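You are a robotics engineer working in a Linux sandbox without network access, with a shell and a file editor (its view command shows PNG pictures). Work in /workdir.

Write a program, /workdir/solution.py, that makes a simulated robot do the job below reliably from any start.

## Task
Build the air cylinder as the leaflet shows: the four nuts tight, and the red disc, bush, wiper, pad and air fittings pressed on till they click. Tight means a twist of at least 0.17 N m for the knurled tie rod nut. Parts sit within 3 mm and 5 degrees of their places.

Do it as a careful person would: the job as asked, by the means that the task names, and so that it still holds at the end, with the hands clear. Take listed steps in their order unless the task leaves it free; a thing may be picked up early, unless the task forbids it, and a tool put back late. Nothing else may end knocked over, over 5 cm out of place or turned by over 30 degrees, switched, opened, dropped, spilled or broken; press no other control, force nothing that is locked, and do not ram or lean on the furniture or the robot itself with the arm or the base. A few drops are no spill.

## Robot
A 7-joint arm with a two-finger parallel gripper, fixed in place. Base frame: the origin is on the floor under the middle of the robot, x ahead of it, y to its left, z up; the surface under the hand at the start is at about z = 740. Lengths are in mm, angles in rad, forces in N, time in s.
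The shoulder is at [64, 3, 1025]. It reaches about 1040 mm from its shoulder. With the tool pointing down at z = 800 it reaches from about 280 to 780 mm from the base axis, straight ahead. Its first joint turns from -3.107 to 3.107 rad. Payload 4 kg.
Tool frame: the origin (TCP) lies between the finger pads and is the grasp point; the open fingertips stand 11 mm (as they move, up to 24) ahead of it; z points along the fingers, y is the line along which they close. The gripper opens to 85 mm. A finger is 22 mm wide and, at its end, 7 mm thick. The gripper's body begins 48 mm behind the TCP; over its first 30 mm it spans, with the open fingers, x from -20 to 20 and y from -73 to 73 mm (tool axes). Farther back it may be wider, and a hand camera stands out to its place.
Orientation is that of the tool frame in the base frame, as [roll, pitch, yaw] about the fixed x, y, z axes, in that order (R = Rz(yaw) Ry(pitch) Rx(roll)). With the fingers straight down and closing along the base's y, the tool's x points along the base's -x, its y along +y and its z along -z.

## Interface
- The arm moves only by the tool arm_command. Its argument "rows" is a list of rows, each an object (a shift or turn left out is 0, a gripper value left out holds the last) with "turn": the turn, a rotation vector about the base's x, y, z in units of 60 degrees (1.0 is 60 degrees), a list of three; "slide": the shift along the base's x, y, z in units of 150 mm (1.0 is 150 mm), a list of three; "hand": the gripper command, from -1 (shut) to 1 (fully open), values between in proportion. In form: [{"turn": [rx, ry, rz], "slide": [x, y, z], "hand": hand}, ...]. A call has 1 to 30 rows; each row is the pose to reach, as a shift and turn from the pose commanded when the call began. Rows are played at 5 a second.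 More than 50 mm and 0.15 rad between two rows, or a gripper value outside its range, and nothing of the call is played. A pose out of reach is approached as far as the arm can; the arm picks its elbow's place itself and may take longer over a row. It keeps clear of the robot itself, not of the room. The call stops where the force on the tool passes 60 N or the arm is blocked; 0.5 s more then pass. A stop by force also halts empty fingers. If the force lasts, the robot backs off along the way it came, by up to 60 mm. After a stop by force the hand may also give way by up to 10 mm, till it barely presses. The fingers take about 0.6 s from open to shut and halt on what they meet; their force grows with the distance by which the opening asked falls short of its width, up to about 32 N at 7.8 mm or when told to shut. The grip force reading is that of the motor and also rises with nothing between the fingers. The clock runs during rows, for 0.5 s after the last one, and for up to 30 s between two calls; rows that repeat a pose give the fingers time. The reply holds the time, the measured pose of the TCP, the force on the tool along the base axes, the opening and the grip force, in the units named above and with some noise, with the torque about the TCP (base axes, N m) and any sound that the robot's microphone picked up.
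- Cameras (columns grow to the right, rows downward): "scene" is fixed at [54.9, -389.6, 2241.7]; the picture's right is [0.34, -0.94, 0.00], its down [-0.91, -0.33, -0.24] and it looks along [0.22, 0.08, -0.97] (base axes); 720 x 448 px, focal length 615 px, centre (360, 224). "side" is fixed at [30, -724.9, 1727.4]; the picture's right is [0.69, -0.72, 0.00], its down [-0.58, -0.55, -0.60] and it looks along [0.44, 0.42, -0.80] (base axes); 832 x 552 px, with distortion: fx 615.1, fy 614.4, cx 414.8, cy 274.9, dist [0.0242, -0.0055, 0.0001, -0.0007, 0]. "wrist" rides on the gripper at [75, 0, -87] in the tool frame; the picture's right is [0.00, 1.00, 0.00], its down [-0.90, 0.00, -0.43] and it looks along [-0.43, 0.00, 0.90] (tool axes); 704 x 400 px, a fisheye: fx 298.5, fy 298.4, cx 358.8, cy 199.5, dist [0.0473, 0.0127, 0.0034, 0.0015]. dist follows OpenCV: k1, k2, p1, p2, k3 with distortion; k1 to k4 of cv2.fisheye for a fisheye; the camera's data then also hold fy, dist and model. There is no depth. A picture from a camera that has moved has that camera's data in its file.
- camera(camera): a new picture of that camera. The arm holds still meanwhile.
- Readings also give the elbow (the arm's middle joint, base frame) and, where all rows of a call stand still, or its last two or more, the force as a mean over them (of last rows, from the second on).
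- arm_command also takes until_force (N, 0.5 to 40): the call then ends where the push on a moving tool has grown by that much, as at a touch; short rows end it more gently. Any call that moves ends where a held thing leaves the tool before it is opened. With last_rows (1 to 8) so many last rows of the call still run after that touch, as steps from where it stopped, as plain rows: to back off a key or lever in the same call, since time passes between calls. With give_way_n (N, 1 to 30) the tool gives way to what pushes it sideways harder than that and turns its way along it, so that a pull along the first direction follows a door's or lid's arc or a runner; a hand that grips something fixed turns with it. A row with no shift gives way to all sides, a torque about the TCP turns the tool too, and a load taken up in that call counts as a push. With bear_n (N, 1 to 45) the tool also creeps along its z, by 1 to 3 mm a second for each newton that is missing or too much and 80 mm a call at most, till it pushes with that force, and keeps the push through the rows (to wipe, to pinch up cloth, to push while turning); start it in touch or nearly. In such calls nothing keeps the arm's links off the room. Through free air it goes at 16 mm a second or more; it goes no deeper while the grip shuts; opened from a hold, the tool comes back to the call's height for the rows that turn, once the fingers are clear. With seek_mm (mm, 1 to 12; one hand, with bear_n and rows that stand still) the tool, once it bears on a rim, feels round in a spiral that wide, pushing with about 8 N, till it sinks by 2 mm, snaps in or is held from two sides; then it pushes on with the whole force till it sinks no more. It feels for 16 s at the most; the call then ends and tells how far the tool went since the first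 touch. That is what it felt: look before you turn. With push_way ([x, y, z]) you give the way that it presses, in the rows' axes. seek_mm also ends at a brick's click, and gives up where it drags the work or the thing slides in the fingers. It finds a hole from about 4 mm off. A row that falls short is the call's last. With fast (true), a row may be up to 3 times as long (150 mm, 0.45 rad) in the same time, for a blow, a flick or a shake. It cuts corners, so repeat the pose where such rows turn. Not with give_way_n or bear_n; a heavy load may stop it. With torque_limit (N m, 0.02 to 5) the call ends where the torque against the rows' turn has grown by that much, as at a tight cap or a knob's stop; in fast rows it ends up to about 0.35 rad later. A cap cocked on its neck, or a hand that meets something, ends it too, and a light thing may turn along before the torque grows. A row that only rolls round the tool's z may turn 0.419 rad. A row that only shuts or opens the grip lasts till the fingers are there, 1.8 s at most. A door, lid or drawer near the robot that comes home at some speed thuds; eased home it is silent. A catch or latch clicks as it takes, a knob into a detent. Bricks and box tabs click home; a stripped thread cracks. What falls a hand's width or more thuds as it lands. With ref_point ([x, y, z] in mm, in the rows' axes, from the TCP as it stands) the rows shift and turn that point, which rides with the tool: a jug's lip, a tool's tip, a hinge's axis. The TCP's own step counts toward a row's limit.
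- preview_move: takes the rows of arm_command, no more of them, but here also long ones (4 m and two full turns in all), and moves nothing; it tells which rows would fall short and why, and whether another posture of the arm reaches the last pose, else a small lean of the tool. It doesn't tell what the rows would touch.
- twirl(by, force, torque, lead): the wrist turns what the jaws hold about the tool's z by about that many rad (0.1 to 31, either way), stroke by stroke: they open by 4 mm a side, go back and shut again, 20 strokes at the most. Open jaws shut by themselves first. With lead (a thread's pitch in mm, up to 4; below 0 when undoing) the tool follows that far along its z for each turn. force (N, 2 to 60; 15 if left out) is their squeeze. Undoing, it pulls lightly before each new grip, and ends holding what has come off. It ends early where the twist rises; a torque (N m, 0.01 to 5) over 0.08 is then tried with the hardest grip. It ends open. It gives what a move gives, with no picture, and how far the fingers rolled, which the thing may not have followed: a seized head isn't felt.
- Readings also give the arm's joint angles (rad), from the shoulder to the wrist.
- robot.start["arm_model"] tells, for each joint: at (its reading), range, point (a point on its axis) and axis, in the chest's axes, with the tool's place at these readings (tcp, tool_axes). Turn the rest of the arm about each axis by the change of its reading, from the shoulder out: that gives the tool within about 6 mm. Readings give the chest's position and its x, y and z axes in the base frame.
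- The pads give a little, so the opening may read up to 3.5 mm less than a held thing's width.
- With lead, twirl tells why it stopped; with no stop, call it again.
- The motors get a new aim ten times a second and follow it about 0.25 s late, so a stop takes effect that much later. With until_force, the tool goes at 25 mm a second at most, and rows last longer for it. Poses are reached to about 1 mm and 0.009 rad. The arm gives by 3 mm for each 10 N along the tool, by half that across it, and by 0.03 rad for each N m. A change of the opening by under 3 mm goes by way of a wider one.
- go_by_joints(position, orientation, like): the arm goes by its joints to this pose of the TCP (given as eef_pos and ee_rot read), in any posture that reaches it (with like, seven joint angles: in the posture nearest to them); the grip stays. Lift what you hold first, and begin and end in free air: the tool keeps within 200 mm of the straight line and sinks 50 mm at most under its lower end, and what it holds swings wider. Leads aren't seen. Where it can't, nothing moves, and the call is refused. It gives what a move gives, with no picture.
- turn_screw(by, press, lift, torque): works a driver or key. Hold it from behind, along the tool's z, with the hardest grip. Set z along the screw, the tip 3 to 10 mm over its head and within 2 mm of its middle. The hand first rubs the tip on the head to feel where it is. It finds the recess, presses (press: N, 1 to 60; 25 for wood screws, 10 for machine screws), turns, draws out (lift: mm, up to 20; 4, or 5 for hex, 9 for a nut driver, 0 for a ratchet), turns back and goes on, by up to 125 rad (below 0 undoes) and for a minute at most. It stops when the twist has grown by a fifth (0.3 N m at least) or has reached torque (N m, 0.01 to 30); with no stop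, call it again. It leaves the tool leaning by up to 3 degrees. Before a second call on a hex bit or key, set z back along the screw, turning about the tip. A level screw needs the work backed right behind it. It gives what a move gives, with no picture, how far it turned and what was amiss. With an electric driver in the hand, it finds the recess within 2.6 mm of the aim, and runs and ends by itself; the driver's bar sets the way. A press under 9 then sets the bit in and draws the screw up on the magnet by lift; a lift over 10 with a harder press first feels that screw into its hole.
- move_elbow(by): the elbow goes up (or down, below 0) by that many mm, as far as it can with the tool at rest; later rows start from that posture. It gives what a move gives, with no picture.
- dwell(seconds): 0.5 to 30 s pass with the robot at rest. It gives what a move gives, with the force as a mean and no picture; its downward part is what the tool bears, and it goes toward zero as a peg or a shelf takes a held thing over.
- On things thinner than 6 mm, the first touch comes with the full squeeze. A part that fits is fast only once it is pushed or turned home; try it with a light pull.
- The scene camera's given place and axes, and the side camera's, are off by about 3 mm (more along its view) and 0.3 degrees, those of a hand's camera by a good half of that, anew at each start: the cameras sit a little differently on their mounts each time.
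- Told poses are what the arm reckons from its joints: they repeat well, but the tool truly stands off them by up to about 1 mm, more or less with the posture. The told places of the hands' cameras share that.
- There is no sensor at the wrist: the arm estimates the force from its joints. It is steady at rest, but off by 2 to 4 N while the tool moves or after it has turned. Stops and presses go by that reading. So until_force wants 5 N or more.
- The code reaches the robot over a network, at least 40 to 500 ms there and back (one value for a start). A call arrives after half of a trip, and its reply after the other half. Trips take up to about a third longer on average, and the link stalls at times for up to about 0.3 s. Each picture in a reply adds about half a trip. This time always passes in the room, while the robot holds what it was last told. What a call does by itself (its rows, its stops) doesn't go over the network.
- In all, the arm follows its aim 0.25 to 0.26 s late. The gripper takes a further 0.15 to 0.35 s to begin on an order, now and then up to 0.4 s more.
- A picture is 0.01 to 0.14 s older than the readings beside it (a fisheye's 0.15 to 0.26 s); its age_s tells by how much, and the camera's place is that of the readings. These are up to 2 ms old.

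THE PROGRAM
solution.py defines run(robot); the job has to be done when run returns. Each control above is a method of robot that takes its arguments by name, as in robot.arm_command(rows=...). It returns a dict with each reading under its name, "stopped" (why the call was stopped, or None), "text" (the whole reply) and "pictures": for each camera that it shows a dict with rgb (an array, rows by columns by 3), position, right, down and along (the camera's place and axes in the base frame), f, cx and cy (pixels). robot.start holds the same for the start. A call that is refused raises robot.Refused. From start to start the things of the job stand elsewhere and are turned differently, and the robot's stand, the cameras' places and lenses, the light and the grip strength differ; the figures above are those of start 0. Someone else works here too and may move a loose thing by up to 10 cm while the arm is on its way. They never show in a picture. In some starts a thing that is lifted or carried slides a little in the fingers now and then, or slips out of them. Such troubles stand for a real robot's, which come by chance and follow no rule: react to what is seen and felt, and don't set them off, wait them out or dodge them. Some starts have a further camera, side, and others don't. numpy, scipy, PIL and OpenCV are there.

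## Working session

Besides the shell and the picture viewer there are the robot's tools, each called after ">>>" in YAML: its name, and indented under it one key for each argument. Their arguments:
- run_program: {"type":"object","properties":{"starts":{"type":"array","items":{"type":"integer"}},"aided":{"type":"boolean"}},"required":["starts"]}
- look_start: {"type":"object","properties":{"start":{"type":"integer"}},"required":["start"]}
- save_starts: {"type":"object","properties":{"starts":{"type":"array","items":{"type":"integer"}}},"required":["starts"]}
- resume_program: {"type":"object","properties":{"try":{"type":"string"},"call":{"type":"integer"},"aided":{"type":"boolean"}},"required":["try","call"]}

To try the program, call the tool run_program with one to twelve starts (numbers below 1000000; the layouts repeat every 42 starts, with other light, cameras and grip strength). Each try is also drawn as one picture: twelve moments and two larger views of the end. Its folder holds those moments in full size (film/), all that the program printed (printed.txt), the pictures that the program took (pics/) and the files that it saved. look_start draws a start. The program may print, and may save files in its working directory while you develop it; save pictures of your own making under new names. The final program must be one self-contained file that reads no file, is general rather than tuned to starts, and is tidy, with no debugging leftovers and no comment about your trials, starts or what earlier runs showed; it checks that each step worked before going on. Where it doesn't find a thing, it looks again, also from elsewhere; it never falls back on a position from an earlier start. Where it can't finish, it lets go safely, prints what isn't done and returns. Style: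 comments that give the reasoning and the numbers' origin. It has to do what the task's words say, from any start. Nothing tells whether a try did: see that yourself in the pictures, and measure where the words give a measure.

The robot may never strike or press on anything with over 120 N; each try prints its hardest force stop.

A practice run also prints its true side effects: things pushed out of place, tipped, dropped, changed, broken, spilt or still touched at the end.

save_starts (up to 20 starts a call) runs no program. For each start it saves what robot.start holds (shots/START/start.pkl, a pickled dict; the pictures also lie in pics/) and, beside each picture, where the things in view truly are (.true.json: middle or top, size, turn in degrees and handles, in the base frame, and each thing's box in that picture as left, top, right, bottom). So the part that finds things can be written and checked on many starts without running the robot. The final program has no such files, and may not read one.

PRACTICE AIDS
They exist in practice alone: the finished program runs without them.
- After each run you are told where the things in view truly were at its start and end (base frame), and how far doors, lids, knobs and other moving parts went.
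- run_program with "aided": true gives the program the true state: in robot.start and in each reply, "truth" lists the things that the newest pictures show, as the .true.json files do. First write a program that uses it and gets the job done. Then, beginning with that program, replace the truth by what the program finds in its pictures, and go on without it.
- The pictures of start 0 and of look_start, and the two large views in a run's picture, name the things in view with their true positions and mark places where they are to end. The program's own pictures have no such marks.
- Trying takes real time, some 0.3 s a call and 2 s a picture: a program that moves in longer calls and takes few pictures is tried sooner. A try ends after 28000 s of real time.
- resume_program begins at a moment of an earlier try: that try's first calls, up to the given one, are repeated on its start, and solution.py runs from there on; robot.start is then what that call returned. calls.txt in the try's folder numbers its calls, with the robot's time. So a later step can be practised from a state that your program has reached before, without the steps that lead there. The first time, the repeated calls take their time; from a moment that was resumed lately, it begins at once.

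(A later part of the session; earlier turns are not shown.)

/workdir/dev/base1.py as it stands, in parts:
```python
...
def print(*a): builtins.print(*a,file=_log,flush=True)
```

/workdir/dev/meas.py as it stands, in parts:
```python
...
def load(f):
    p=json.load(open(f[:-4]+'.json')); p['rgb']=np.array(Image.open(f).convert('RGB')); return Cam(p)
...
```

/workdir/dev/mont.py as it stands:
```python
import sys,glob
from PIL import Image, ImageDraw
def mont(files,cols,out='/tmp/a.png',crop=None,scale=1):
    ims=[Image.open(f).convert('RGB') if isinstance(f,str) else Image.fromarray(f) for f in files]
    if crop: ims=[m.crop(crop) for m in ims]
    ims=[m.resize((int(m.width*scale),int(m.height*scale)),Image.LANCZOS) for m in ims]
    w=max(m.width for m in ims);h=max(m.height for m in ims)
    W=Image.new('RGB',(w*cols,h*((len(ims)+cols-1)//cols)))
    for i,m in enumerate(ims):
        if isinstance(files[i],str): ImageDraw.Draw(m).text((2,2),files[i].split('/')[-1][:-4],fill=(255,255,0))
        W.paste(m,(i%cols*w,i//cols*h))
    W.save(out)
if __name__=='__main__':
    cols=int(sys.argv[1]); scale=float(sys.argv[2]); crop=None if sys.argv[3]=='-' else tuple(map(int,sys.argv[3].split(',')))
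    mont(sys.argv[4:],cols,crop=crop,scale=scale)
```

```bash
cd /workdir/dev; grep -n "straighten\|tidy_posture\|get_bearings" src/*.py
```

```text
src/30_arm.py:186:    def straighten(self, pose):
src/70_handler.py:50:    def get_bearings(self):
src/70_handler.py:53:        self.straighten(Pose(self.polar(bearing, 400, BENCH + 360), hand_axes(bearing + np.pi / 2)))
src/70_handler.py:138:    def tidy_posture(self):
src/70_handler.py:146:            self.straighten(pose)
src/80_builder.py:85:        self.tidy_posture()
src/80_builder.py:134:                self.tidy_posture()
src/80_builder.py:213:        self.tidy_posture()
src/80_builder.py:461:        builder.get_bearings()
```

```bash
cd /workdir/dev; sed -n 1,175p src/70_handler.py; cat devlog.py; cat mk fin
```

```text
# ---------------------------------------------------------------------------------------------
# Looking round, picking up and putting down
# ---------------------------------------------------------------------------------------------

PLAY = 12.0  # the fingers open by so much more than a part's width
LINK = 50.0  # half the thickness of the arm


def pitch_of(held):
    """How far a held part's axis is turned from the hand's, about the closing line. Above 0,
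    the camera is on the hand's lower side once the part is upright."""
    return np.arctan2(-held.axis[0], -held.axis[2])


def crowding(gap):
    """What it costs to pass things this closely. Fits are good to 2 mm, so more overlap is out."""
    return 0.25 * max(0, 7 - gap) + 6 * max(0, -gap) if gap > -2 else np.inf


class Handler(Arm):
    """The arm together with what it has seen. `shape` is the part in the fingers, if any, and
    `held` its pose in the tool's frame."""

    def __init__(self, robot):
        super().__init__(robot)
        self.mount = np.zeros(12)
        self.bench = self.shape = self.held = self.picked_at = self.lost_at = None
        self.bad_grips = []

    def look(self):
        picture = self.call("camera", camera="wrist")["pictures"]["wrist"]
        return View(picture, self.tool, self.opening, self.mount)

    def overlook(self, bearing, radius, height=360):
        """The tool's pose from which the camera looks straight down on that place."""
        axes = hand_axes(bearing + np.pi / 2) @ rot([0, 0.445, 0])
        return Pose(self.polar(bearing, radius, BENCH + height) - axes @ CAMERA.pos, axes)

    def survey(self, radius):
        """Pictures along a half circle, 145 mm apart, so that every place shows in several."""
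        views = []
        for bearing in np.radians(np.arange(-96, 97, 16)) * (1 if self.aim.pos[1] < 0 else -1):
            if self.bench:
                self.travel(self.made_safe(self.overlook(bearing, radius), hand_cloud(85)), 85)
            else:
                self.follow(self.arc(self.overlook(bearing, radius)), 85)
            views.append(self.look())
        return views

    def get_bearings(self):
        """Finds the fixture, calibrates the camera on it, and charts the bench and the parts."""
        bearing = self.bearing(self.tool.pos)
        self.straighten(Pose(self.polar(bearing, 400, BENCH + 360), hand_axes(bearing + np.pi / 2)))
        for radius in (520, 440):
            views = self.survey(radius)
            self.mount[6:] = np.mean([view.offset for view in views], 0)
            chart = Chart(views, Pose([400, 0, BENCH]), (450, 800))
            score, fixture = chart.best(fixture_pattern, 130, 16, np.arange(-1.5, 1.51, 0.1))
            if score > 0.45:
                break
        else:
            raise Setback("the fixture was not found")
        # Seen from all sides, the camera's own offset can be told from the fixture's.
        yaws = self.bearing(fixture.pos) + vec(2.7, 1.4, 0, -1.4, -2.7)
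        self.follow(self.arc(Pose(fixture.out(UP * 250), hand_axes(yaws[0]))))
        close = []
        for yaw in yaws:
            self.follow(self.arc(Pose(fixture.out(UP * 175), hand_axes(yaw))))
            close.append(self.look())
        fixture, self.mount, screws = calibrate(close, fixture, self.mount, False)
        if screws < 6:
            raise Setback("the fixture's screws were not found")
        # Pictures can't tell the bench's height from the camera's; the lug's top (32) is felt.
        on_lug = fixture * Pose([0, PORT + 7, 32 + tip_ahead(0)], hand_axes(np.pi / 2))
        self.follow(self.arc(on_lug.backed(120)), 0)
        self.move(on_lug.backed(12), 25)
        if self.touch(on_lug.backed(-8)):
            fixture = fixture.shifted(UP * (self.tool.pos - on_lug.pos))
        self.move(on_lug.backed(120), 25)
        fixture, self.mount, _ = calibrate(close, fixture, self.mount, True)
        for view in views:
            view.remount(self.mount)
        self.bench = Bench(Pose(fixture.pos, rot(UP * heading(fixture.axes[:, 0]))), views)
        stand = Solid(Pose(at_height(self.shoulder, BENCH)), [100], 0, 350)  # the robot's own
        self.bench.tall.append(stand)
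        self.bench.take_stock(views)

    def cloud(self, opening):
        """Points of the hand and its load, which is taken as slid down to the fingertips."""
        if not self.shape:
            return hand_cloud(opening)
        slide = np.clip(self.shape.height - self.shape.tips - 12, 0, 15)
        return np.r_[hand_cloud(opening), self.held.out(self.shape.cloud - UP * slide)]

    def made_safe(self, pose, cloud):
        """The pose, drawn into the arm's reach and raised until the cloud is 15 mm clear. The
        wrist is freest 450 mm from the shoulder, in the middle of its range."""
        solids = self.bench.obstacles()
        for _ in range(40):
            points, wrist = pose.out(cloud), self.wrist(pose)
            short = 450 - self.radius(wrist)
            if self.posture(pose, 0.06) is None and abs(short) > 60:
                pose = pose.shifted(10 * level(self.bearing(wrist)) * np.sign(short))
            elif min(gap_to(solids, points).min(), points[:, 2].min() - self.bench.z - 20,
                     gap_to(solids, self.links(pose)).min() - LINK) < 15:
                pose = pose.shifted(12 * UP)
            else:
                break
        return pose

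    def drawn_out(self, pose, cloud):
        """The pose, drawn back along the fingers until the cloud is under no overhang."""
        for _ in range(12):
            gaps = [gap_to(self.bench.obstacles(under=z), pose.out(cloud)) for z in (0, 200)]
            if not np.any((gaps[1] < 4) & (gaps[0] > gaps[1] + 10)):
                break
            pose = pose.backed(10)
        return pose

    def travel(self, end, opening=None):
        """Goes over everything on the way, but no higher: a part that slips out falls less far."""
        cloud = np.r_[self.cloud(self.opening), hand_cloud(opening or self.opening)]
        first, last = (self.drawn_out(pose, cloud) for pose in (self.aim, end))
        way, low = [first] + self.arc(last, first), min(first.pos[2], last.pos[2])
        if self.shape:
            way[1:-1] = [Pose(at_height(pose.pos, low), pose.axes) for pose in way[1:-1]]
        way = [self.made_safe(pose, cloud) for pose in way]
        need = ndimage.maximum_filter1d([pose.pos[2] for pose in way], 3)
        hump = np.minimum(np.maximum.accumulate(need), np.maximum.accumulate(need[::-1])[::-1])
        way = [self.made_safe(Pose(at_height(pose.pos, z), pose.axes), cloud)
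               for pose, z in zip(way, hump)]
        poses = [self.aim]
        for pose in [first, *way, last, end]:
            if norm(pose.pos - poses[-1].pos) + norm(pose.turn_to(poses[-1])) > 1e-3:
                poses += self.line(pose, start=poses[-1])
        self.follow(poses[1:] or poses, opening)

    def tidy_posture(self):
        """The elbow drifts sideways as the arm swings round, and the wrist may have bent over to
        its wrong side. Both cost reach."""
        sideways = level(self.bearing(self.wrist(self.tool)) + np.pi / 2)
        if abs((self.elbow - self.shoulder) @ sideways) > 110 or self.joints[5] < 0:
            bearing = self.bearing(self.tool.pos)
            pose = Pose(self.polar(bearing, 440, BENCH + 290), hand_axes(bearing))
            self.travel(pose)
            self.straighten(pose)

    def search_near(self, place, shape):
        """Looks round a place from three sides: on the head, on the base, and on the bench."""
        bench, views = self.bench, []
        bearing, radius = self.bearing(place), np.clip(self.radius(place), 380, 600)
        for side, out in ((-100, -50), (0, 70), (100, -50)):
            pose = self.overlook(bearing + side / radius, radius + out, 320)
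            self.travel(self.made_safe(pose, hand_cloud(85)), 85)
            views.append(self.look())
        levels = [(bench.fixture.out(UP * height), (90, 110)) for height in (118, 32)
                  if norm(bench.fixture.into(place)[:2]) < 150]
        for centre, half in levels + [(at_height(place, bench.z), (240, 240))]:
            bench.screen(views, centre[2], bench.items)
            if bench.missing(shape):
                bench.find(bench.chart(views, centre, half), shape, least=0.7)

    def search_bench(self, radius, _):
        views = self.survey(radius)
        self.bench.screen(views, self.bench.z)
        self.bench.take_stock(views)

    def locate(self, shape):
        """A loose part of this shape. Where one is lost, looks where it was last, then over the
        whole bench, then round the fixture, then over the bench from nearer and from farther."""
        bench, near, wide = self.bench, self.search_near, self.search_bench
        if self.lost_at is not None or not bench.known(shape):
            for search, where in ((near, self.lost_at), (wide, 520), (near, bench.fixture.pos),
                                  (wide, 400), (wide, 600)):
                if where is not None and bench.missing(shape):
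# dev-only logging
import builtins, pickle, time as _time
np.set_printoptions(precision=2,suppress=True,linewidth=200)
_log=open('log.txt','w')
def log(*a): builtins.print(*a,file=_log,flush=True)
_STD=('time_s','eef_pos','ee_rot','contact_force','torque','opening','grip_force','joint angles','elbow','chest','joints allow','mean force','hardest press','stops so far')
_call=Arm.call; NCALL=[0]; CUR=[None]
def _logged(self,control,**k):
    r=_call(self,control,**k); NCALL[0]+=1
    if control!='camera':
        y,l=yaw_and_lean(self.tool.axes)
        log('  #%d'%NCALL[0],control if control!='arm_command' else len(k['rows']),' '.join('%s=%s'%(a[:5],b) for a,b in k.items() if a not in('rows','like','position','orientation','push_way')),r['eef_pos'],'y%.2f l%.2f %.2f'%(y,l[0],l[1]),'F',r['contact_force'],'o',r['opening'],r['grip_force'],'el %d'%((self.elbow-self.shoulder)@level(self.bearing(self.wrist(self.tool))+np.pi/2)),'t',r['time_s'],r['stopped'] or '',[l for l in r['text'].split('\n') if not l.startswith(_STD) and l!=r['stopped']] or '')
    else:
        from PIL import Image
        log('  #%d pic'%NCALL[0])
        p=dict(r['pictures'][k['camera']]); p['pose']=(self.tool.pos,self.tool.axes,self.opening); p['truth']=r.get('truth'); p['mount']=self.mount.copy()
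        p['held']=self.shape and (self.shape.name,self.held.pos,self.held.axes); p['fixture']=self.bench and (self.bench.fixture.pos,self.bench.fixture.axes); p['step']=CUR[0] and (INSIDE+NUTS+OUTSIDE).index(CUR[0])
        Image.fromarray(p.pop('rgb')).save('p%04d.png'%NCALL[0],compress_level=1); pickle.dump(p,open('p%04d.pkl'%NCALL[0],'wb'))
        ts=[t for t in r.get('truth') or [] if CUR[0] and CUR[0].shape.name in t['name']]
        if ts:
            t=min(ts,key=lambda t:norm((t['centre']-self.tool.pos)[:2]))
            log('    TRUTH',t['centre'],'fix',self.bench.fixture.into(np.array(t['centre']))[:2].round(1),'foot',t['foot_top_z'][0]-740,'tilt',t['tilt'],'yaw',t['yaw'])
    return r
Arm.call=_logged
STEPS=INSIDE+NUTS+OUTSIDE
def _state(b):
    P=lambda p:p and (p.pos,p.axes)
    S=lambda s:(P(s.pose),s.half)
    return dict(mount=b.mount,fixture=P(b.bench.fixture),leaflet=P(b.bench.leaflet),mat=b.bench.mat,low=[S(s) for s in b.bench.low],tall=[S(s) for s in b.bench.tall],items=[(i.shape.name,P(i.pose)) for i in b.bench.items],opening=b.opening_asked,to_do=[0]*len(b.jobs))
def _restore(b,d):
    if isinstance(d,str): d=pickle.load(open(d,'rb'))
    P=lambda p:p and Pose(*p)
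    S=lambda s:Solid(P(s[0]),s[1][:-1],-s[1][-1],s[1][-1]); N={s.name:s for s in PARTS}
    b.mount,b.opening_asked=d['mount'],d['opening']; e=b.bench=Bench.__new__(Bench)
    e.fixture,e.leaflet,e.mat=P(d['fixture']),P(d['leaflet']),d['mat']; e.z=e.fixture.pos[2]; e.low=[S(s) for s in d['low']]; e.tall=[S(s) for s in d['tall'][:6]]
    e.items=[Item(N[k],P(p),[]) for k,p in d['items']]; e.built={}; e.refuted=[]; e.first_items=[]; e.first_views=[]
    while len(b.jobs)>len(d['to_do'])+4*('left' in d and len(d['to_do'])>5): b.note_built(b.jobs.pop(0)[1])
    b.snaps=b.loose()
_T0=_time.time()
def _ins(self,action,step,upset):
    CUR[0]=step; n=25-len(self.jobs)
    if not upset: pickle.dump(_state(self),open('state%02d.pkl'%n,'wb')); log('JOB',n,action.__name__,step.shape.name,'after call',NCALL[0],'real %.0f'%(_time.time()-_T0))
Builder.begin=_ins
#!/bin/bash
cd /workdir/dev; cat src/*.py devlog.py "$@" > ../solution.py; python -m py_compile ../solution.py
#!/usr/bin/env python
# builds the final single file (default ../solution.py)
import glob,sys,py_compile
s=''.join(open(f).read() for f in sorted(glob.glob('/workdir/dev/src/*.py')))
s='\n'.join(l for l in s.split('\n') if not l.endswith('# DEV')).rstrip()+'\n'
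f=sys.argv[1] if sys.argv[1:] else '/workdir/solution.py'
open(f,'w').write(s); py_compile.compile(f,doraise=True)
for i,l in enumerate(s.split('\n'),1):
    if len(l)>100 or ' log(' in l or l!=l.rstrip(): print(i,l)
print(s.count('\n'),'lines',len(s),'bytes')
```

```bash
cd /workdir; python - <<'E'
import pickle,glob,os,numpy as np
for n in sorted(int(os.path.basename(d)) for d in glob.glob('shots/*') if os.path.basename(d).isdigit()):
    s=pickle.load(open(f'shots/{n}/start.pkl','rb'))
    print(n,n%42,np.round(s['eef_pos']).astype(int).tolist(),np.round(s['joint angles'],2).tolist(),np.round(s['elbow']).astype(int).tolist())
print(s['arm_model']['range'])
E
```

```text
0 0 [459, 22, 1082] [2.26, -0.69, 1.45, 1.53, 0.69, 1.68, 2.39] [235, -195, 1354]
1 1 [466, 184, 1063] [-0.0, 0.4, -0.65, 1.39, 0.24, 1.43, 2.5] [219, -7, 1414]
2 2 [142, 348, 1138] [1.33, 0.1, -0.0, 1.45, 0.0, 1.58, 1.81] [75, 41, 1443]
3 3 [235, -294, 1128] [-1.04, 0.07, 0.0, 1.53, 0.0, 1.55, -2.1] [69, -27, 1445]
4 4 [255, 276, 1130] [0.95, 0.06, -0.0, 1.53, 0.0, 1.56, 2.19] [78, 16, 1445]
5 5 [332, -319, 1084] [-0.87, 0.26, -0.0, 1.44, 0.0, 1.45, -2.27] [125, -85, 1432]
6 6 [425, 175, 1075] [-0.11, 0.31, -0.76, 1.49, 0.22, 1.43, 2.48] [183, -21, 1427]
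7 7 [392, 182, 1104] [-0.06, 0.22, -0.7, 1.48, 0.14, 1.49, 2.49] [146, -12, 1437]
8 8 [451, 91, 1098] [-0.5, 0.38, -1.08, 1.43, 0.33, 1.53, 2.58] [187, -80, 1418]
9 9 [304, 222, 1126] [0.68, 0.04, -0.06, 1.56, 0.0, 1.54, 2.4] [76, 6, 1445]
10 10 [274, -368, 1095] [-0.71, 0.28, 0.46, 1.39, -0.12, 1.5, -1.97] [146, -83, 1428]
11 11 [416, -195, 1081] [-0.02, 0.25, 0.63, 1.5, -0.15, 1.44, -2.48] [167, -9, 1432]
12 12 [448, -9, 1062] [-0.91, 0.68, -1.62, 1.57, 0.69, 1.61, 2.44] [210, -214, 1355]
13 13 [360, -106, 1145] [-0.19, 0.0, 0.16, 1.54, 0.0, 1.6, -2.79] [62, -6, 1446]
14 14 [456, 155, 1042] [-0.18, 0.4, -0.81, 1.51, 0.29, 1.36, 2.49] [215, -36, 1415]
15 15 [390, 177, 1079] [-0.09, 0.22, -0.73, 1.57, 0.14, 1.41, 2.5] [145, -15, 1437]
16 16 [459, 26, 1072] [-0.73, 0.45, -1.21, 1.5, 0.42, 1.48, 2.65] [185, -125, 1407]
17 17 [373, -269, 1127] [-0.39, 0.24, 0.45, 1.34, -0.1, 1.58, -2.32] [153, -44, 1433]
18 18 [388, 282, 1111] [0.7, 0.28, -0.0, 1.31, 0.0, 1.55, 2.44] [154, 72, 1429]
19 19 [262, -338, 1048] [-1.02, 0.21, 0.02, 1.61, -0.0, 1.32, -2.1] [102, -79, 1436]
20 20 [110, 446, 1059] [1.41, 0.34, -0.06, 1.4, 0.02, 1.4, 1.66] [87, 137, 1422]
21 21 [387, 163, 1053] [-0.15, 0.21, -0.74, 1.66, 0.15, 1.33, 2.53] [142, -20, 1437]
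22 22 [453, -76, 1113] [0.3, 0.22, 0.65, 1.43, -0.14, 1.54, -2.8] [155, 23, 1434]
23 23 [306, -343, 1060] [-0.92, 0.27, 0.04, 1.49, -0.01, 1.38, -2.18] [125, -93, 1430]
24 24 [345, 305, 1082] [0.77, 0.26, -0.07, 1.44, 0.02, 1.44, 2.31] [140, 69, 1432]
25 25 [283, -362, 1096] [-0.75, 0.27, 0.38, 1.39, -0.1, 1.5, -2.02] [140, -83, 1429]
26 26 [508, -194, 1054] [-0.02, 0.47, 0.66, 1.3, -0.28, 1.46, -2.49] [255, -10, 1398]
27 27 [424, 98, 1100] [-0.33, 0.22, -0.75, 1.49, 0.15, 1.48, 2.72] [141, -35, 1436]
28 28 [445, -116, 1078] [0.13, 0.23, 0.54, 1.52, -0.12, 1.43, -2.72] [159, 6, 1434]
29 29 [287, 359, 1040] [0.97, 0.29, -0.04, 1.53, 0.01, 1.32, 2.12] [132, 97, 1428]
30 30 [198, -320, 1138] [-1.14, 0.08, 0.03, 1.48, -0.0, 1.58, -1.97] [69, -33, 1444]
31 31 [496, 98, 1052] [-0.44, 0.55, -1.12, 1.41, 0.5, 1.48, 2.48] [252, -100, 1386]
42 0 [192, -418, 1075] [-1.25, 0.3, 0.03, 1.4, -0.01, 1.44, -1.86] [95, -121, 1426]
44 2 [459, 32, 1128] [2.29, -0.54, 1.58, 1.39, 0.55, 1.72, 2.53] [208, -151, 1389]
46 4 [194, 417, 1077] [1.26, 0.3, 0.01, 1.39, -0.0, 1.44, 1.89] [103, 119, 1426]
47 5 [472, 270, 1056] [0.4, 0.46, -0.3, 1.25, 0.14, 1.45, 2.45] [234, 67, 1402]
48 6 [41, 374, 1072] [1.62, 0.16, 0.0, 1.6, 0.0, 1.38, 1.52] [62, 66, 1440]
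49 7 [442, -126, 1080] [0.18, 0.24, 0.65, 1.52, -0.14, 1.44, -2.66] [163, 12, 1433]
50 8 [398, 228, 1134] [0.38, 0.24, -0.28, 1.31, 0.06, 1.6, 2.48] [154, 31, 1434]
51 9 [168, 428, 1038] [1.25, 0.33, -0.1, 1.48, 0.03, 1.33, 1.79] [108, 128, 1423]
54 12 [449, 101, 1119] [-0.5, 0.4, -1.16, 1.36, 0.37, 1.61, 2.53] [195, -85, 1414]
55 13 [248, 282, 1141] [0.98, 0.06, -0.0, 1.49, 0.0, 1.59, 2.16] [79, 18, 1445]
56 14 [396, 234, 1116] [0.46, 0.24, -0.19, 1.37, 0.04, 1.54, 2.48] [149, 38, 1434]
57 15 [281, -325, 1135] [-0.65, 0.19, 0.42, 1.38, -0.08, 1.59, -2.08] [120, -54, 1438]
58 16 [240, -290, 1122] [-0.97, 0.06, 0.04, 1.55, 0.0, 1.53, -2.12] [71, -25, 1445]
59 17 [365, 91, 1146] [-0.94, 0.33, -1.65, 1.5, 0.33, 1.66, 2.46] [127, -112, 1425]
61 19 [451, 89, 1079] [-0.63, 0.62, -1.52, 1.48, 0.62, 1.61, 2.3] [247, -150, 1371]
62 20 [398, 230, 1126] [0.44, 0.24, -0.22, 1.34, 0.05, 1.57, 2.5] [151, 36, 1434]
63 21 [495, 24, 1060] [-0.68, 0.62, -1.33, 1.42, 0.6, 1.55, 2.54] [239, -159, 1371]
65 23 [376, 2, 1143] [-1.96, -0.46, -1.27, 1.52, -0.44, 1.75, -2.5] [123, 181, 1399]
66 24 [490, 164, 1135] [0.01, 0.42, -0.61, 1.12, 0.24, 1.67, 2.59] [227, -5, 1411]
73 31 [38, 459, 1051] [1.61, 0.36, 0.0, 1.39, -0.0, 1.38, 1.53] [59, 150, 1418]
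[[-3.05433, 3.05433], [-2.19911, 2.19911], [-3.05433, 3.05433], [0.03491, 2.53073], [-3.05433, 3.05433], [-2.04204, 2.04204], [-3.05433, 3.05433]]
```

```bash
cd /workdir; cat runs/044_start73/printed.txt | head; cat runs/044_start73/calls.txt | head; ls shots/73 shots/73/pics; cd dev; ./lf 044_start23 'JOB 24' 'zzz' | cut -c1-200 | head -50
```

```text
Stopped: the robot refused a move: it found no way there; nothing moved.
Not done: fit barrel seal (1), fit piston rod (1), fit piston seal (1), fit sensor ring (1), fit retaining disc (1), fit cushion ring (1), fit cylinder barrel (1), fit cylinder head (1), fit tie rod nut (4), tighten tie rod nut (4), retighten tie rod nut (4), fit rod bush (1), fit rod wiper ring (1), fit pressure pad (1), fit air fitting (2).
shots/73:
pics
start.pkl

shots/73/pics:
000_scene.json
000_scene.png
000_scene.true.json
000_side.json
000_side.png
000_side.true.json
000_wrist.json
000_wrist.png
000_wrist.true.json
JOB 24 fit air fitting after call 514 real 1167
 #515 8 [641.7, -90.0, 828.5] y1.46 l0.00 -0.45 o 26.0 0.1 t 1298.8 
 TRUTH [628.0, -65.0, 747.0] fix [117.9 34.1] foot 0.0 tilt 90 yaw 171.0
 recheck air fitting 1 [628.07 -65.5 747.87] moved [-0.92 -1.34 -0. ] tilt 90.0 s 0.71 False
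 find air fitting 1.05/0.72@628,-65,7,90 0.61/0.46@619,-64,14,179 0.42/0.29@652,-68,7,90
 #517 18 [632.9, -66.4, 864.9] y-0.15 l0.00 -0.00 o 26.0 0.0 t 1306.4 
 TRUTH [628.0, -65.0, 747.0] fix [117.9 34.1] foot 0.0 tilt 90 yaw 171.0
 recheck air fitting 2 [628.31 -64.94 747.87] moved [0.29 0.38 0. ] tilt 90.0 s 0.67 False
 #519 15 until=10 [632.6, -65.0, 794.3] y-0.13 l-0.00 0.00 o 26.0 0.2 t 1311.3 
 TRUTH [628.0, -65.0, 747.0] fix [117.9 34.1] foot 0.0 tilt 90 yaw 171.0
 recheck air fitting 3 [628.28 -65.15 747.87] moved [-0.02 -0.21 -0. ] tilt 90.0 s 0.69 False
 #521 6 until=6 [632.3, -65.6, 766.5] y-0.12 l-0.00 -0.00 o 26.0 0.1 t 1314.7 
 #522 2 [632.3, -65.5, 766.5] y-0.12 l-0.00 -0.00 o 16.8 30.2 t 1316.3 
HELD air fitting [-18.53 -0. 18.63] pitch -1.571
 #523 3 [632.5, -66.4, 796.9] y-0.12 l-0.00 -0.00 o 16.8 30.7 t 1317.8 
 #524 16 [529.2, 24.6, 801.9] y1.57 l-0.00 0.00 o 16.8 31.2 t 1323.6 
 #525 9 until=6 [530.0, 25.0, 766.4] y1.57 l-0.00 0.00 o 16.8 30.9 t 1326.4 stopped in row 9: FORCE 
 #526 2 [530.1, 25.0, 766.4] y1.57 l-0.00 0.00 o 24.5 0.1 t 1328.2 
 #527 3 [530.4, 24.9, 793.4] y1.57 l-0.00 0.00 o 24.5 0.0 t 1329.7 
 #528 6 [535.1, 8.7, 853.3] y1.66 l0.00 -0.45 o 26.5 0.0 t 1332.1 
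 TRUTH [530.0, 20.0, 747.0] fix [ 20.1 119.3] foot 0.0 tilt 90 yaw -91.0
 recheck air fitting 1 [530.59 20.02 747.87] moved [ 0.58 -0.92 -0. ] tilt 90.0 s 0.65 False
 find air fitting 1.04/0.65@530,20,7,89 0.83/0.64@529,11,14,179 0.57/0.36@530,29,14,0
 #530 30 [528.4, 116.3, 820.5] y-1.43 l-0.01 -0.98 o 26.5 0.0 t 1342.1 
 #531 3 [528.3, 120.3, 817.5] y-1.55 l-0.01 -1.00 o 26.5 0.1 t 1343.6 
 TRUTH [530.0, 20.0, 747.0] fix [ 20.1 119.3] foot 0.0 tilt 90 yaw -91.0
 recheck air fitting 2 [530.15 20.66 747.85] moved [-0.41 0.63 -0.01] tilt 90.0 s 0.65 False
 #533 14 until=10 [531.2, 61.7, 779.9] y-1.60 l0.00 -1.00 o 26.5 0.1 t 1348.3 
 TRUTH [530.0, 20.0, 747.0] fix [ 20.1 119.3] foot 0.0 tilt 90 yaw -91.0
 recheck air fitting 3 [529.9 20.96 747.83] moved [-0.25 0.3 -0.02] tilt 90.0 s 0.65 False
 #535 6 until=6 [530.8, 39.1, 764.4] y-1.62 l0.01 -1.00 o 26.5 0.2 t 1351.6 
 #536 2 [530.7, 39.5, 764.6] y-1.62 l0.01 -1.00 o 14.0 30.2 t 1353.4 
HELD air fitting [ 3.94 0. 36.85] pitch 0.576
 #537 4 [531.5, 64.6, 781.0] y-1.62 l0.01 -0.99 o 14.0 30.5 t 1355.1 
 #538 30 [514.8, 12.5, 817.0] y0.95 l0.00 0.27 o 14.0 30.4 t 1365.5 
 #539 8 [511.7, 9.8, 816.8] y1.10 l-0.00 0.34 o 14.0 30.4 t 1367.2 ['out of reach, approached as far as the arm can: row 3 (row 3: joint 6, 7 at its end (1 is at the shou
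SETBACK the arm did not get through (out of reach)
 #540 2 [511.8, 9.9, 816.9] y1.10 l-0.00 0.34 o 14.0 30.5 t 1368.4 
 #541 16 [500.1, 9.9, 1030.5] y0.03 l0.00 0.01 o 14.0 31.0 t 1373.1 
SETBACK the robot refused a move: it found no way there; nothing moved
 #542 2 [500.1, 10.0, 1030.2] y0.03 l-0.00 0.01 o 14.0 30.8 t 1374.7 
 #543 3 [500.0, 10.0, 1030.2] y0.02 l-0.00 -0.00 o 14.0 31.3 t 1376.2 
SETBACK the robot refused a move: it found no way there; nothing moved
 #544 2 [500.0, 10.0, 1030.2] y0.02 l-0.00 -0.00 o 14.0 31.0 t 1377.9 
 #545 3 [500.0, 10.0, 1030.2] y0.02 l-0.00 -0.00 o 14.0 31.3 t 1379.3 
SETBACK the robot refused a move: it found no way there; nothing moved
 #546 2 [500.0, 10.0, 1030.2] y0.02 l-0.00 -0.00 o 14.0 30.8 t 1381.0 
 #547 3 [500.0, 10.0, 1030.2] y0.02 l-0.00 -0.00 o 14.0 31.5 t 1382.5 
SETBACK the robot refused a move: it found no way there; nothing moved
 #548 2 [500.0, 10.0, 1030.2] y0.02 l-0.00 -0.00 o 14.0 30.7 t 1384.1 cat: runs/044_start73/calls.txt: No such file or directory
```

View /workdir/shots/73/pics/000_side.png

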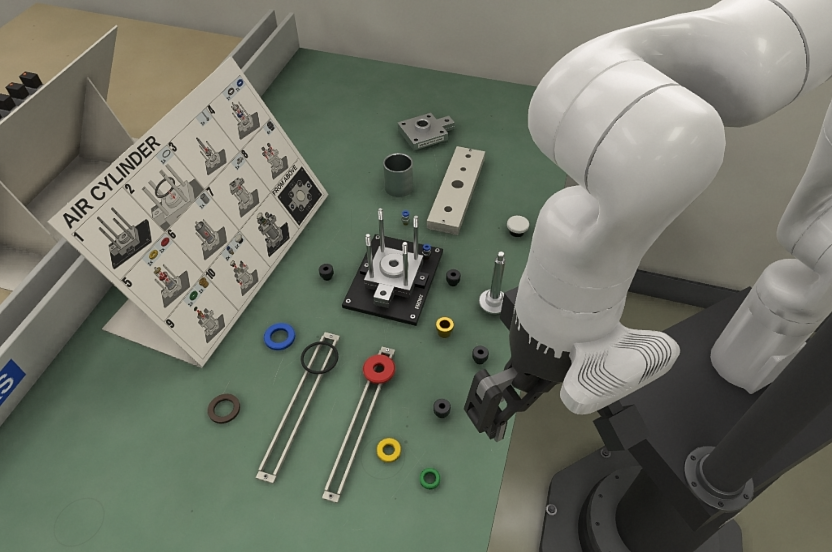

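```bash
cd /workdir; grep -n "#539" runs/044_start23/log.txt | cut -c1-700; grep -h "go_by_joints" runs/04[034]_*/log.txt | awk '{print $3,$4,$5,$6,$(NF-3),$(NF-2)}' | shuf -n 25 --random-source=/dev/zero; ls runs/044_start23/film; sed -n 75,140p dev/src/80_builder.py; sed -n 425,480p dev/src/80_builder.py
```

```text
765:  #539 8  [511.7, 9.8, 816.8] y1.10 l-0.00 0.34 F [-1.8, 0.9, -1.2] o 14.0 30.4 el -255 t 1367.2  ['out of reach, approached as far as the arm can: row 3 (row 3: joint 6, 7 at its end (1 is at the shoulder); short by 3.0 mm and 0.14 rad)']
[499.7, -20.9, 1030.2] y-0.05 el -5
[329.9, -347.4, 1030.1] y-0.91 el -2
[207.7, -414.7, 1030.7] y-1.23 el -4
[275.6, -383.6, 1030.4] y-1.06 el -7
[288.3, -376.2, 1030.1] y-1.03 el -2
[500.7, -5.0, 1029.8] y-0.01 el -9
[324.2, -352.7, 1030.1] y-0.93 el -3
[412.4, 189.6, 1100.3] y2.06 el -8
[495.5, -62.5, 1029.8] y-0.15 el -4
[480.0, -129.4, 1029.7] y-0.30 el -4
[484.8, -114.7, 1030.0] y-0.26 el -4
[493.8, -71.7, 1030.5] y-0.17 el -4
[459.0, 26.8, 1100.3] y1.64 el -5
[264.8, -343.4, 1100.1] y0.54 el -6
[486.8, -106.2, 1029.9] y-0.25 el -5
[464.5, -172.8, 1030.0] y-0.41 el -4
[471.8, -154.2, 1029.8] y-0.36 el -4
[483.0, -120.2, 1030.0] y-0.28 el -4
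[104.7, 397.4, 1100.1] y3.03 el -9
[401.1, 278.0, 1030.0] y0.69 el -7
[385.3, 295.5, 1030.3] y0.74 el -6
[416.7, 257.4, 1030.5] y0.62 el -6
[413.1, 262.5, 1030.1] y0.64 el -7
[387.1, 294.9, 1029.9] y0.73 el -6
[418.5, 178.1, 1099.9] y2.04 el -8
00_0s.png
01_40s.png
02_113s.png
03_165s.png
04_229s.png
05_322s.png
06_506s.png
07_699s.png
08_863s.png
09_1018s.png
10_1255s.png
11_1412s.png
        if self.shape and self.opening < self.shape.width - 6:
            here = self.tool.out(self.held.pos)
            back = self.picked_at - here  # a slip is told up to a second late
            self.lost_at = here + unit(back) * min(norm(back) / 2, 140) * (self.way_out is None)
            self.withdraw()
            over = norm(self.place(step, 0).into(here)[:2]) < 30
            if over and (self.turn_rod(0) if step.shape is ROD else self.inspect(step, 0.45)):
                self.lost_at = None
                self.note_built(step)
        self.back_out()
        self.tidy_posture()

    def note_built(self, step):
        self.bench.built[step] = Item(step.shape, self.place(step, step.seat), [])

    def fit(self, step):
        """Puts a part in and sees to it that it is home. The click tells that, or the height at
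        which it was felt to stop; what has slid or been screwed down is looked at."""
        shape = step.shape
        if step not in self.bench.built:
            self.fetch(step)
            self.insert(step)
            self.note_built(step)
            if shape is NUT:
                self.run_down(step, step.release)
            self.withdraw()
            if shape in (ROD, HEAD):
                return
            if self.loose() and not self.pops:
                self.press_home(step, 0)
        for attempt in range(8):
            self.withdraw()
            if self.pops:
                self.undo()
            if shape in CLICKING and not self.loose():
                return
            # What is threaded on the rod can't have got away, so a poor likeness will do for it.
            off = self.inspect(step, 0.25 if shape.bore else 0.45)
            if off is None and not shape.bore:
                self.lost_at = self.bench.built.pop(step).middle
                raise Setback(f"the {shape.name} has fallen off")
            if shape not in CLICKING and off is None:
                raise Setback(f"the {shape.name} can't be seen on the cylinder")
            if shape not in CLICKING and is_home(off):
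                return
            if shape in (BLUE, BROWN):
                self.coax_ring(step, off, attempt % 2 == 1)
            elif shape is NUT:
                self.reach_nut(step, step.seat + off.pos[2])
                self.run_down(step, step.seat + off.pos[2])
            else:
                self.press_home(step, attempt + 1)
        raise Setback(f"the {shape.name} does not go home")

    def fetch(self, step):
        """Gets the part into the fingers as the step needs it. One that is far off or lies on its
        side is first moved to a handier place."""
        for _ in range(5):
            if not self.shape:
                self.tidy_posture()
                self.pick(self.locate(step.shape), step.misfit)
            if not step.misfit(self.held):
                return
            self.put_down()
        raise Setback(f"no fitting grip was found on the {step.shape.name}")

        if press:
            end = self.leaning_tips(-side, 20, step.seat + shape.height - 2, -1)
            start = end.shifted(UP * 24)
        else:
            rim = off.out(UP * shape.height / 2)[2] - shape.radius * norm(off.axis[:2])
            end = self.leaning_tips(side, shape.radius - 1.5, step.seat + max(rim, 3), 1)
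            start = end.shifted(fixture.axes[:, 1] * side * 12)
        self.travel(start.backed(50), 0)
        self.move(start.backed(10), 20)
        self.touch(start)
        self.touch(end)
        self.follow(self.line(start) + self.line(start.backed(50), start=start))
        self.travel(fixture * Pose(UP * 205, hand_axes(0)), 70)

    def stand_back(self):
        """Puts down whatever is still held, if need be on the spot, and takes the hand clear."""
        try:
            if self.shape:
                self.back_out()
                self.put_down()
        except (Setback, Defeat):
            self.way_out = self.aim.pos
            self.touch(Pose(at_height(self.aim.pos, self.bench.z), self.aim.axes))
        self.withdraw()
        bearing = self.bearing(self.tool.pos)
        self.travel(Pose(self.polar(bearing, 400, BENCH + 340), hand_axes(bearing)), 85)


def is_home(off):
    """Fits are good to 1 mm and 0.1 rad; a part that has caught on something is off by far more."""
    return norm(off.pos[:2]) < 2 and off.pos[2] < 3 and angle_between(off.axis, UP) < 0.18


def run(robot):
    builder = Builder(robot)
    try:
        builder.get_bearings()
        builder.build()
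    except Exception as trouble:  # whatever it is, the hand must still let go safely
        print(f"Stopped: {trouble}.")
        left = Counter(f"{action.__name__} {step.shape.name}" for action, step in builder.jobs)
        print("Not done: " + ", ".join(f"{job} ({count})" for job, count in left.items()) + ".")
    try:
        if builder.bench:
            builder.stand_back()
    except (Setback, Defeat) as trouble:
        print(f"The hand could not be taken clear: {trouble}.")
```

```bash
cd /workdir; python dev/mont.py 2 1 - shots/73/pics/000_scene.png shots/73/pics/000_wrist.png shots/48/pics/000_scene.png shots/20/pics/000_scene.png; cat shots/73/pics/000_side.json; echo; cat shots/73/pics/000_scene.json; python - <<'E'
import pickle
s=pickle.load(open('/workdir/shots/73/start.pkl','rb'))
print(s['text']); print(s['arm_model'])
E
```

```text
{"position": [-150.0, 688.6, 1569.0], "right": [-0.4731, -0.881, 0.0], "down": [-0.6781, 0.3641, -0.6384], "along": [0.5625, -0.302, -0.7697], "f": 617.8, "cx": 414.8, "cy": 274.9, "fy": 617.1, "dist": [0.0242, -0.0055, 0.0001, -0.0007, 0], "model": "radial", "age_s": 0.044}
{"position": [286.1, -29.8, 1827.7], "right": [0.9315, -0.3637, 0.0], "down": [-0.3245, -0.8312, -0.4513], "along": [0.1641, 0.4204, -0.8924], "f": 602.5, "cx": 360.0, "cy": 224.0, "age_s": 0.035}time_s: 0.0
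eef_pos: [38.2, 458.6, 1050.6]
ee_rot: [3.14, -0.002, 3.139]
contact_force: [0.0, 0.0, 0.0]
torque: [0.0, 0.0, 0.0]
opening: 85.1
grip_force: 0.1
joint angles: [1.614, 0.363, 0.0, 1.393, -0.002, 1.384, 1.527]
elbow: [59.1, 150.1, 1418.0]
chest position: [0.1, 0.0, 1024.8]
chest axes: [[1.0, 0.0, 0.0], [0.0, 1.0, 0.0], [0.0, 0.0, 1.0]]
{'at': [1.61443, 0.36338, 0.00035, 1.3933, -0.00122, 1.38317, 1.52664], 'range': [[-3.05433, 3.05433], [-2.19911, 2.19911], [-3.05433, 3.05433], [0.03491, 2.53073], [-3.05433, 3.05433], [-2.04204, 2.04204], [-3.05433, 3.05433]], 'point': [[60.0, 0.0, -128.4], [65.4, 0.2, 0.0], [68.5, 75.2, 196.6], [58.8, 149.6, 393.3], [43.6, 354.0, 354.8], [38.9, 458.0, 335.2], [38.5, 458.3, 167.7]], 'axis': [[0.0, 0.0, 1.0], [-0.999, -0.0437, 0.0], [0.0155, -0.3551, -0.9347], [-0.9991, -0.0434, -0.0001], [0.0427, -0.9819, 0.1848], [-0.9991, -0.0432, 0.0011], [0.0012, -0.0017, 1.0]], 'slides': [False, False, False, False, False, False, False], 'tcp': [38.3, 458.5, 25.7], 'tool_axes': [[-1.0, 0.001, 0.0012], [0.001, 1.0, 0.0017], [-0.0012, 0.0017, -1.0]]}
```

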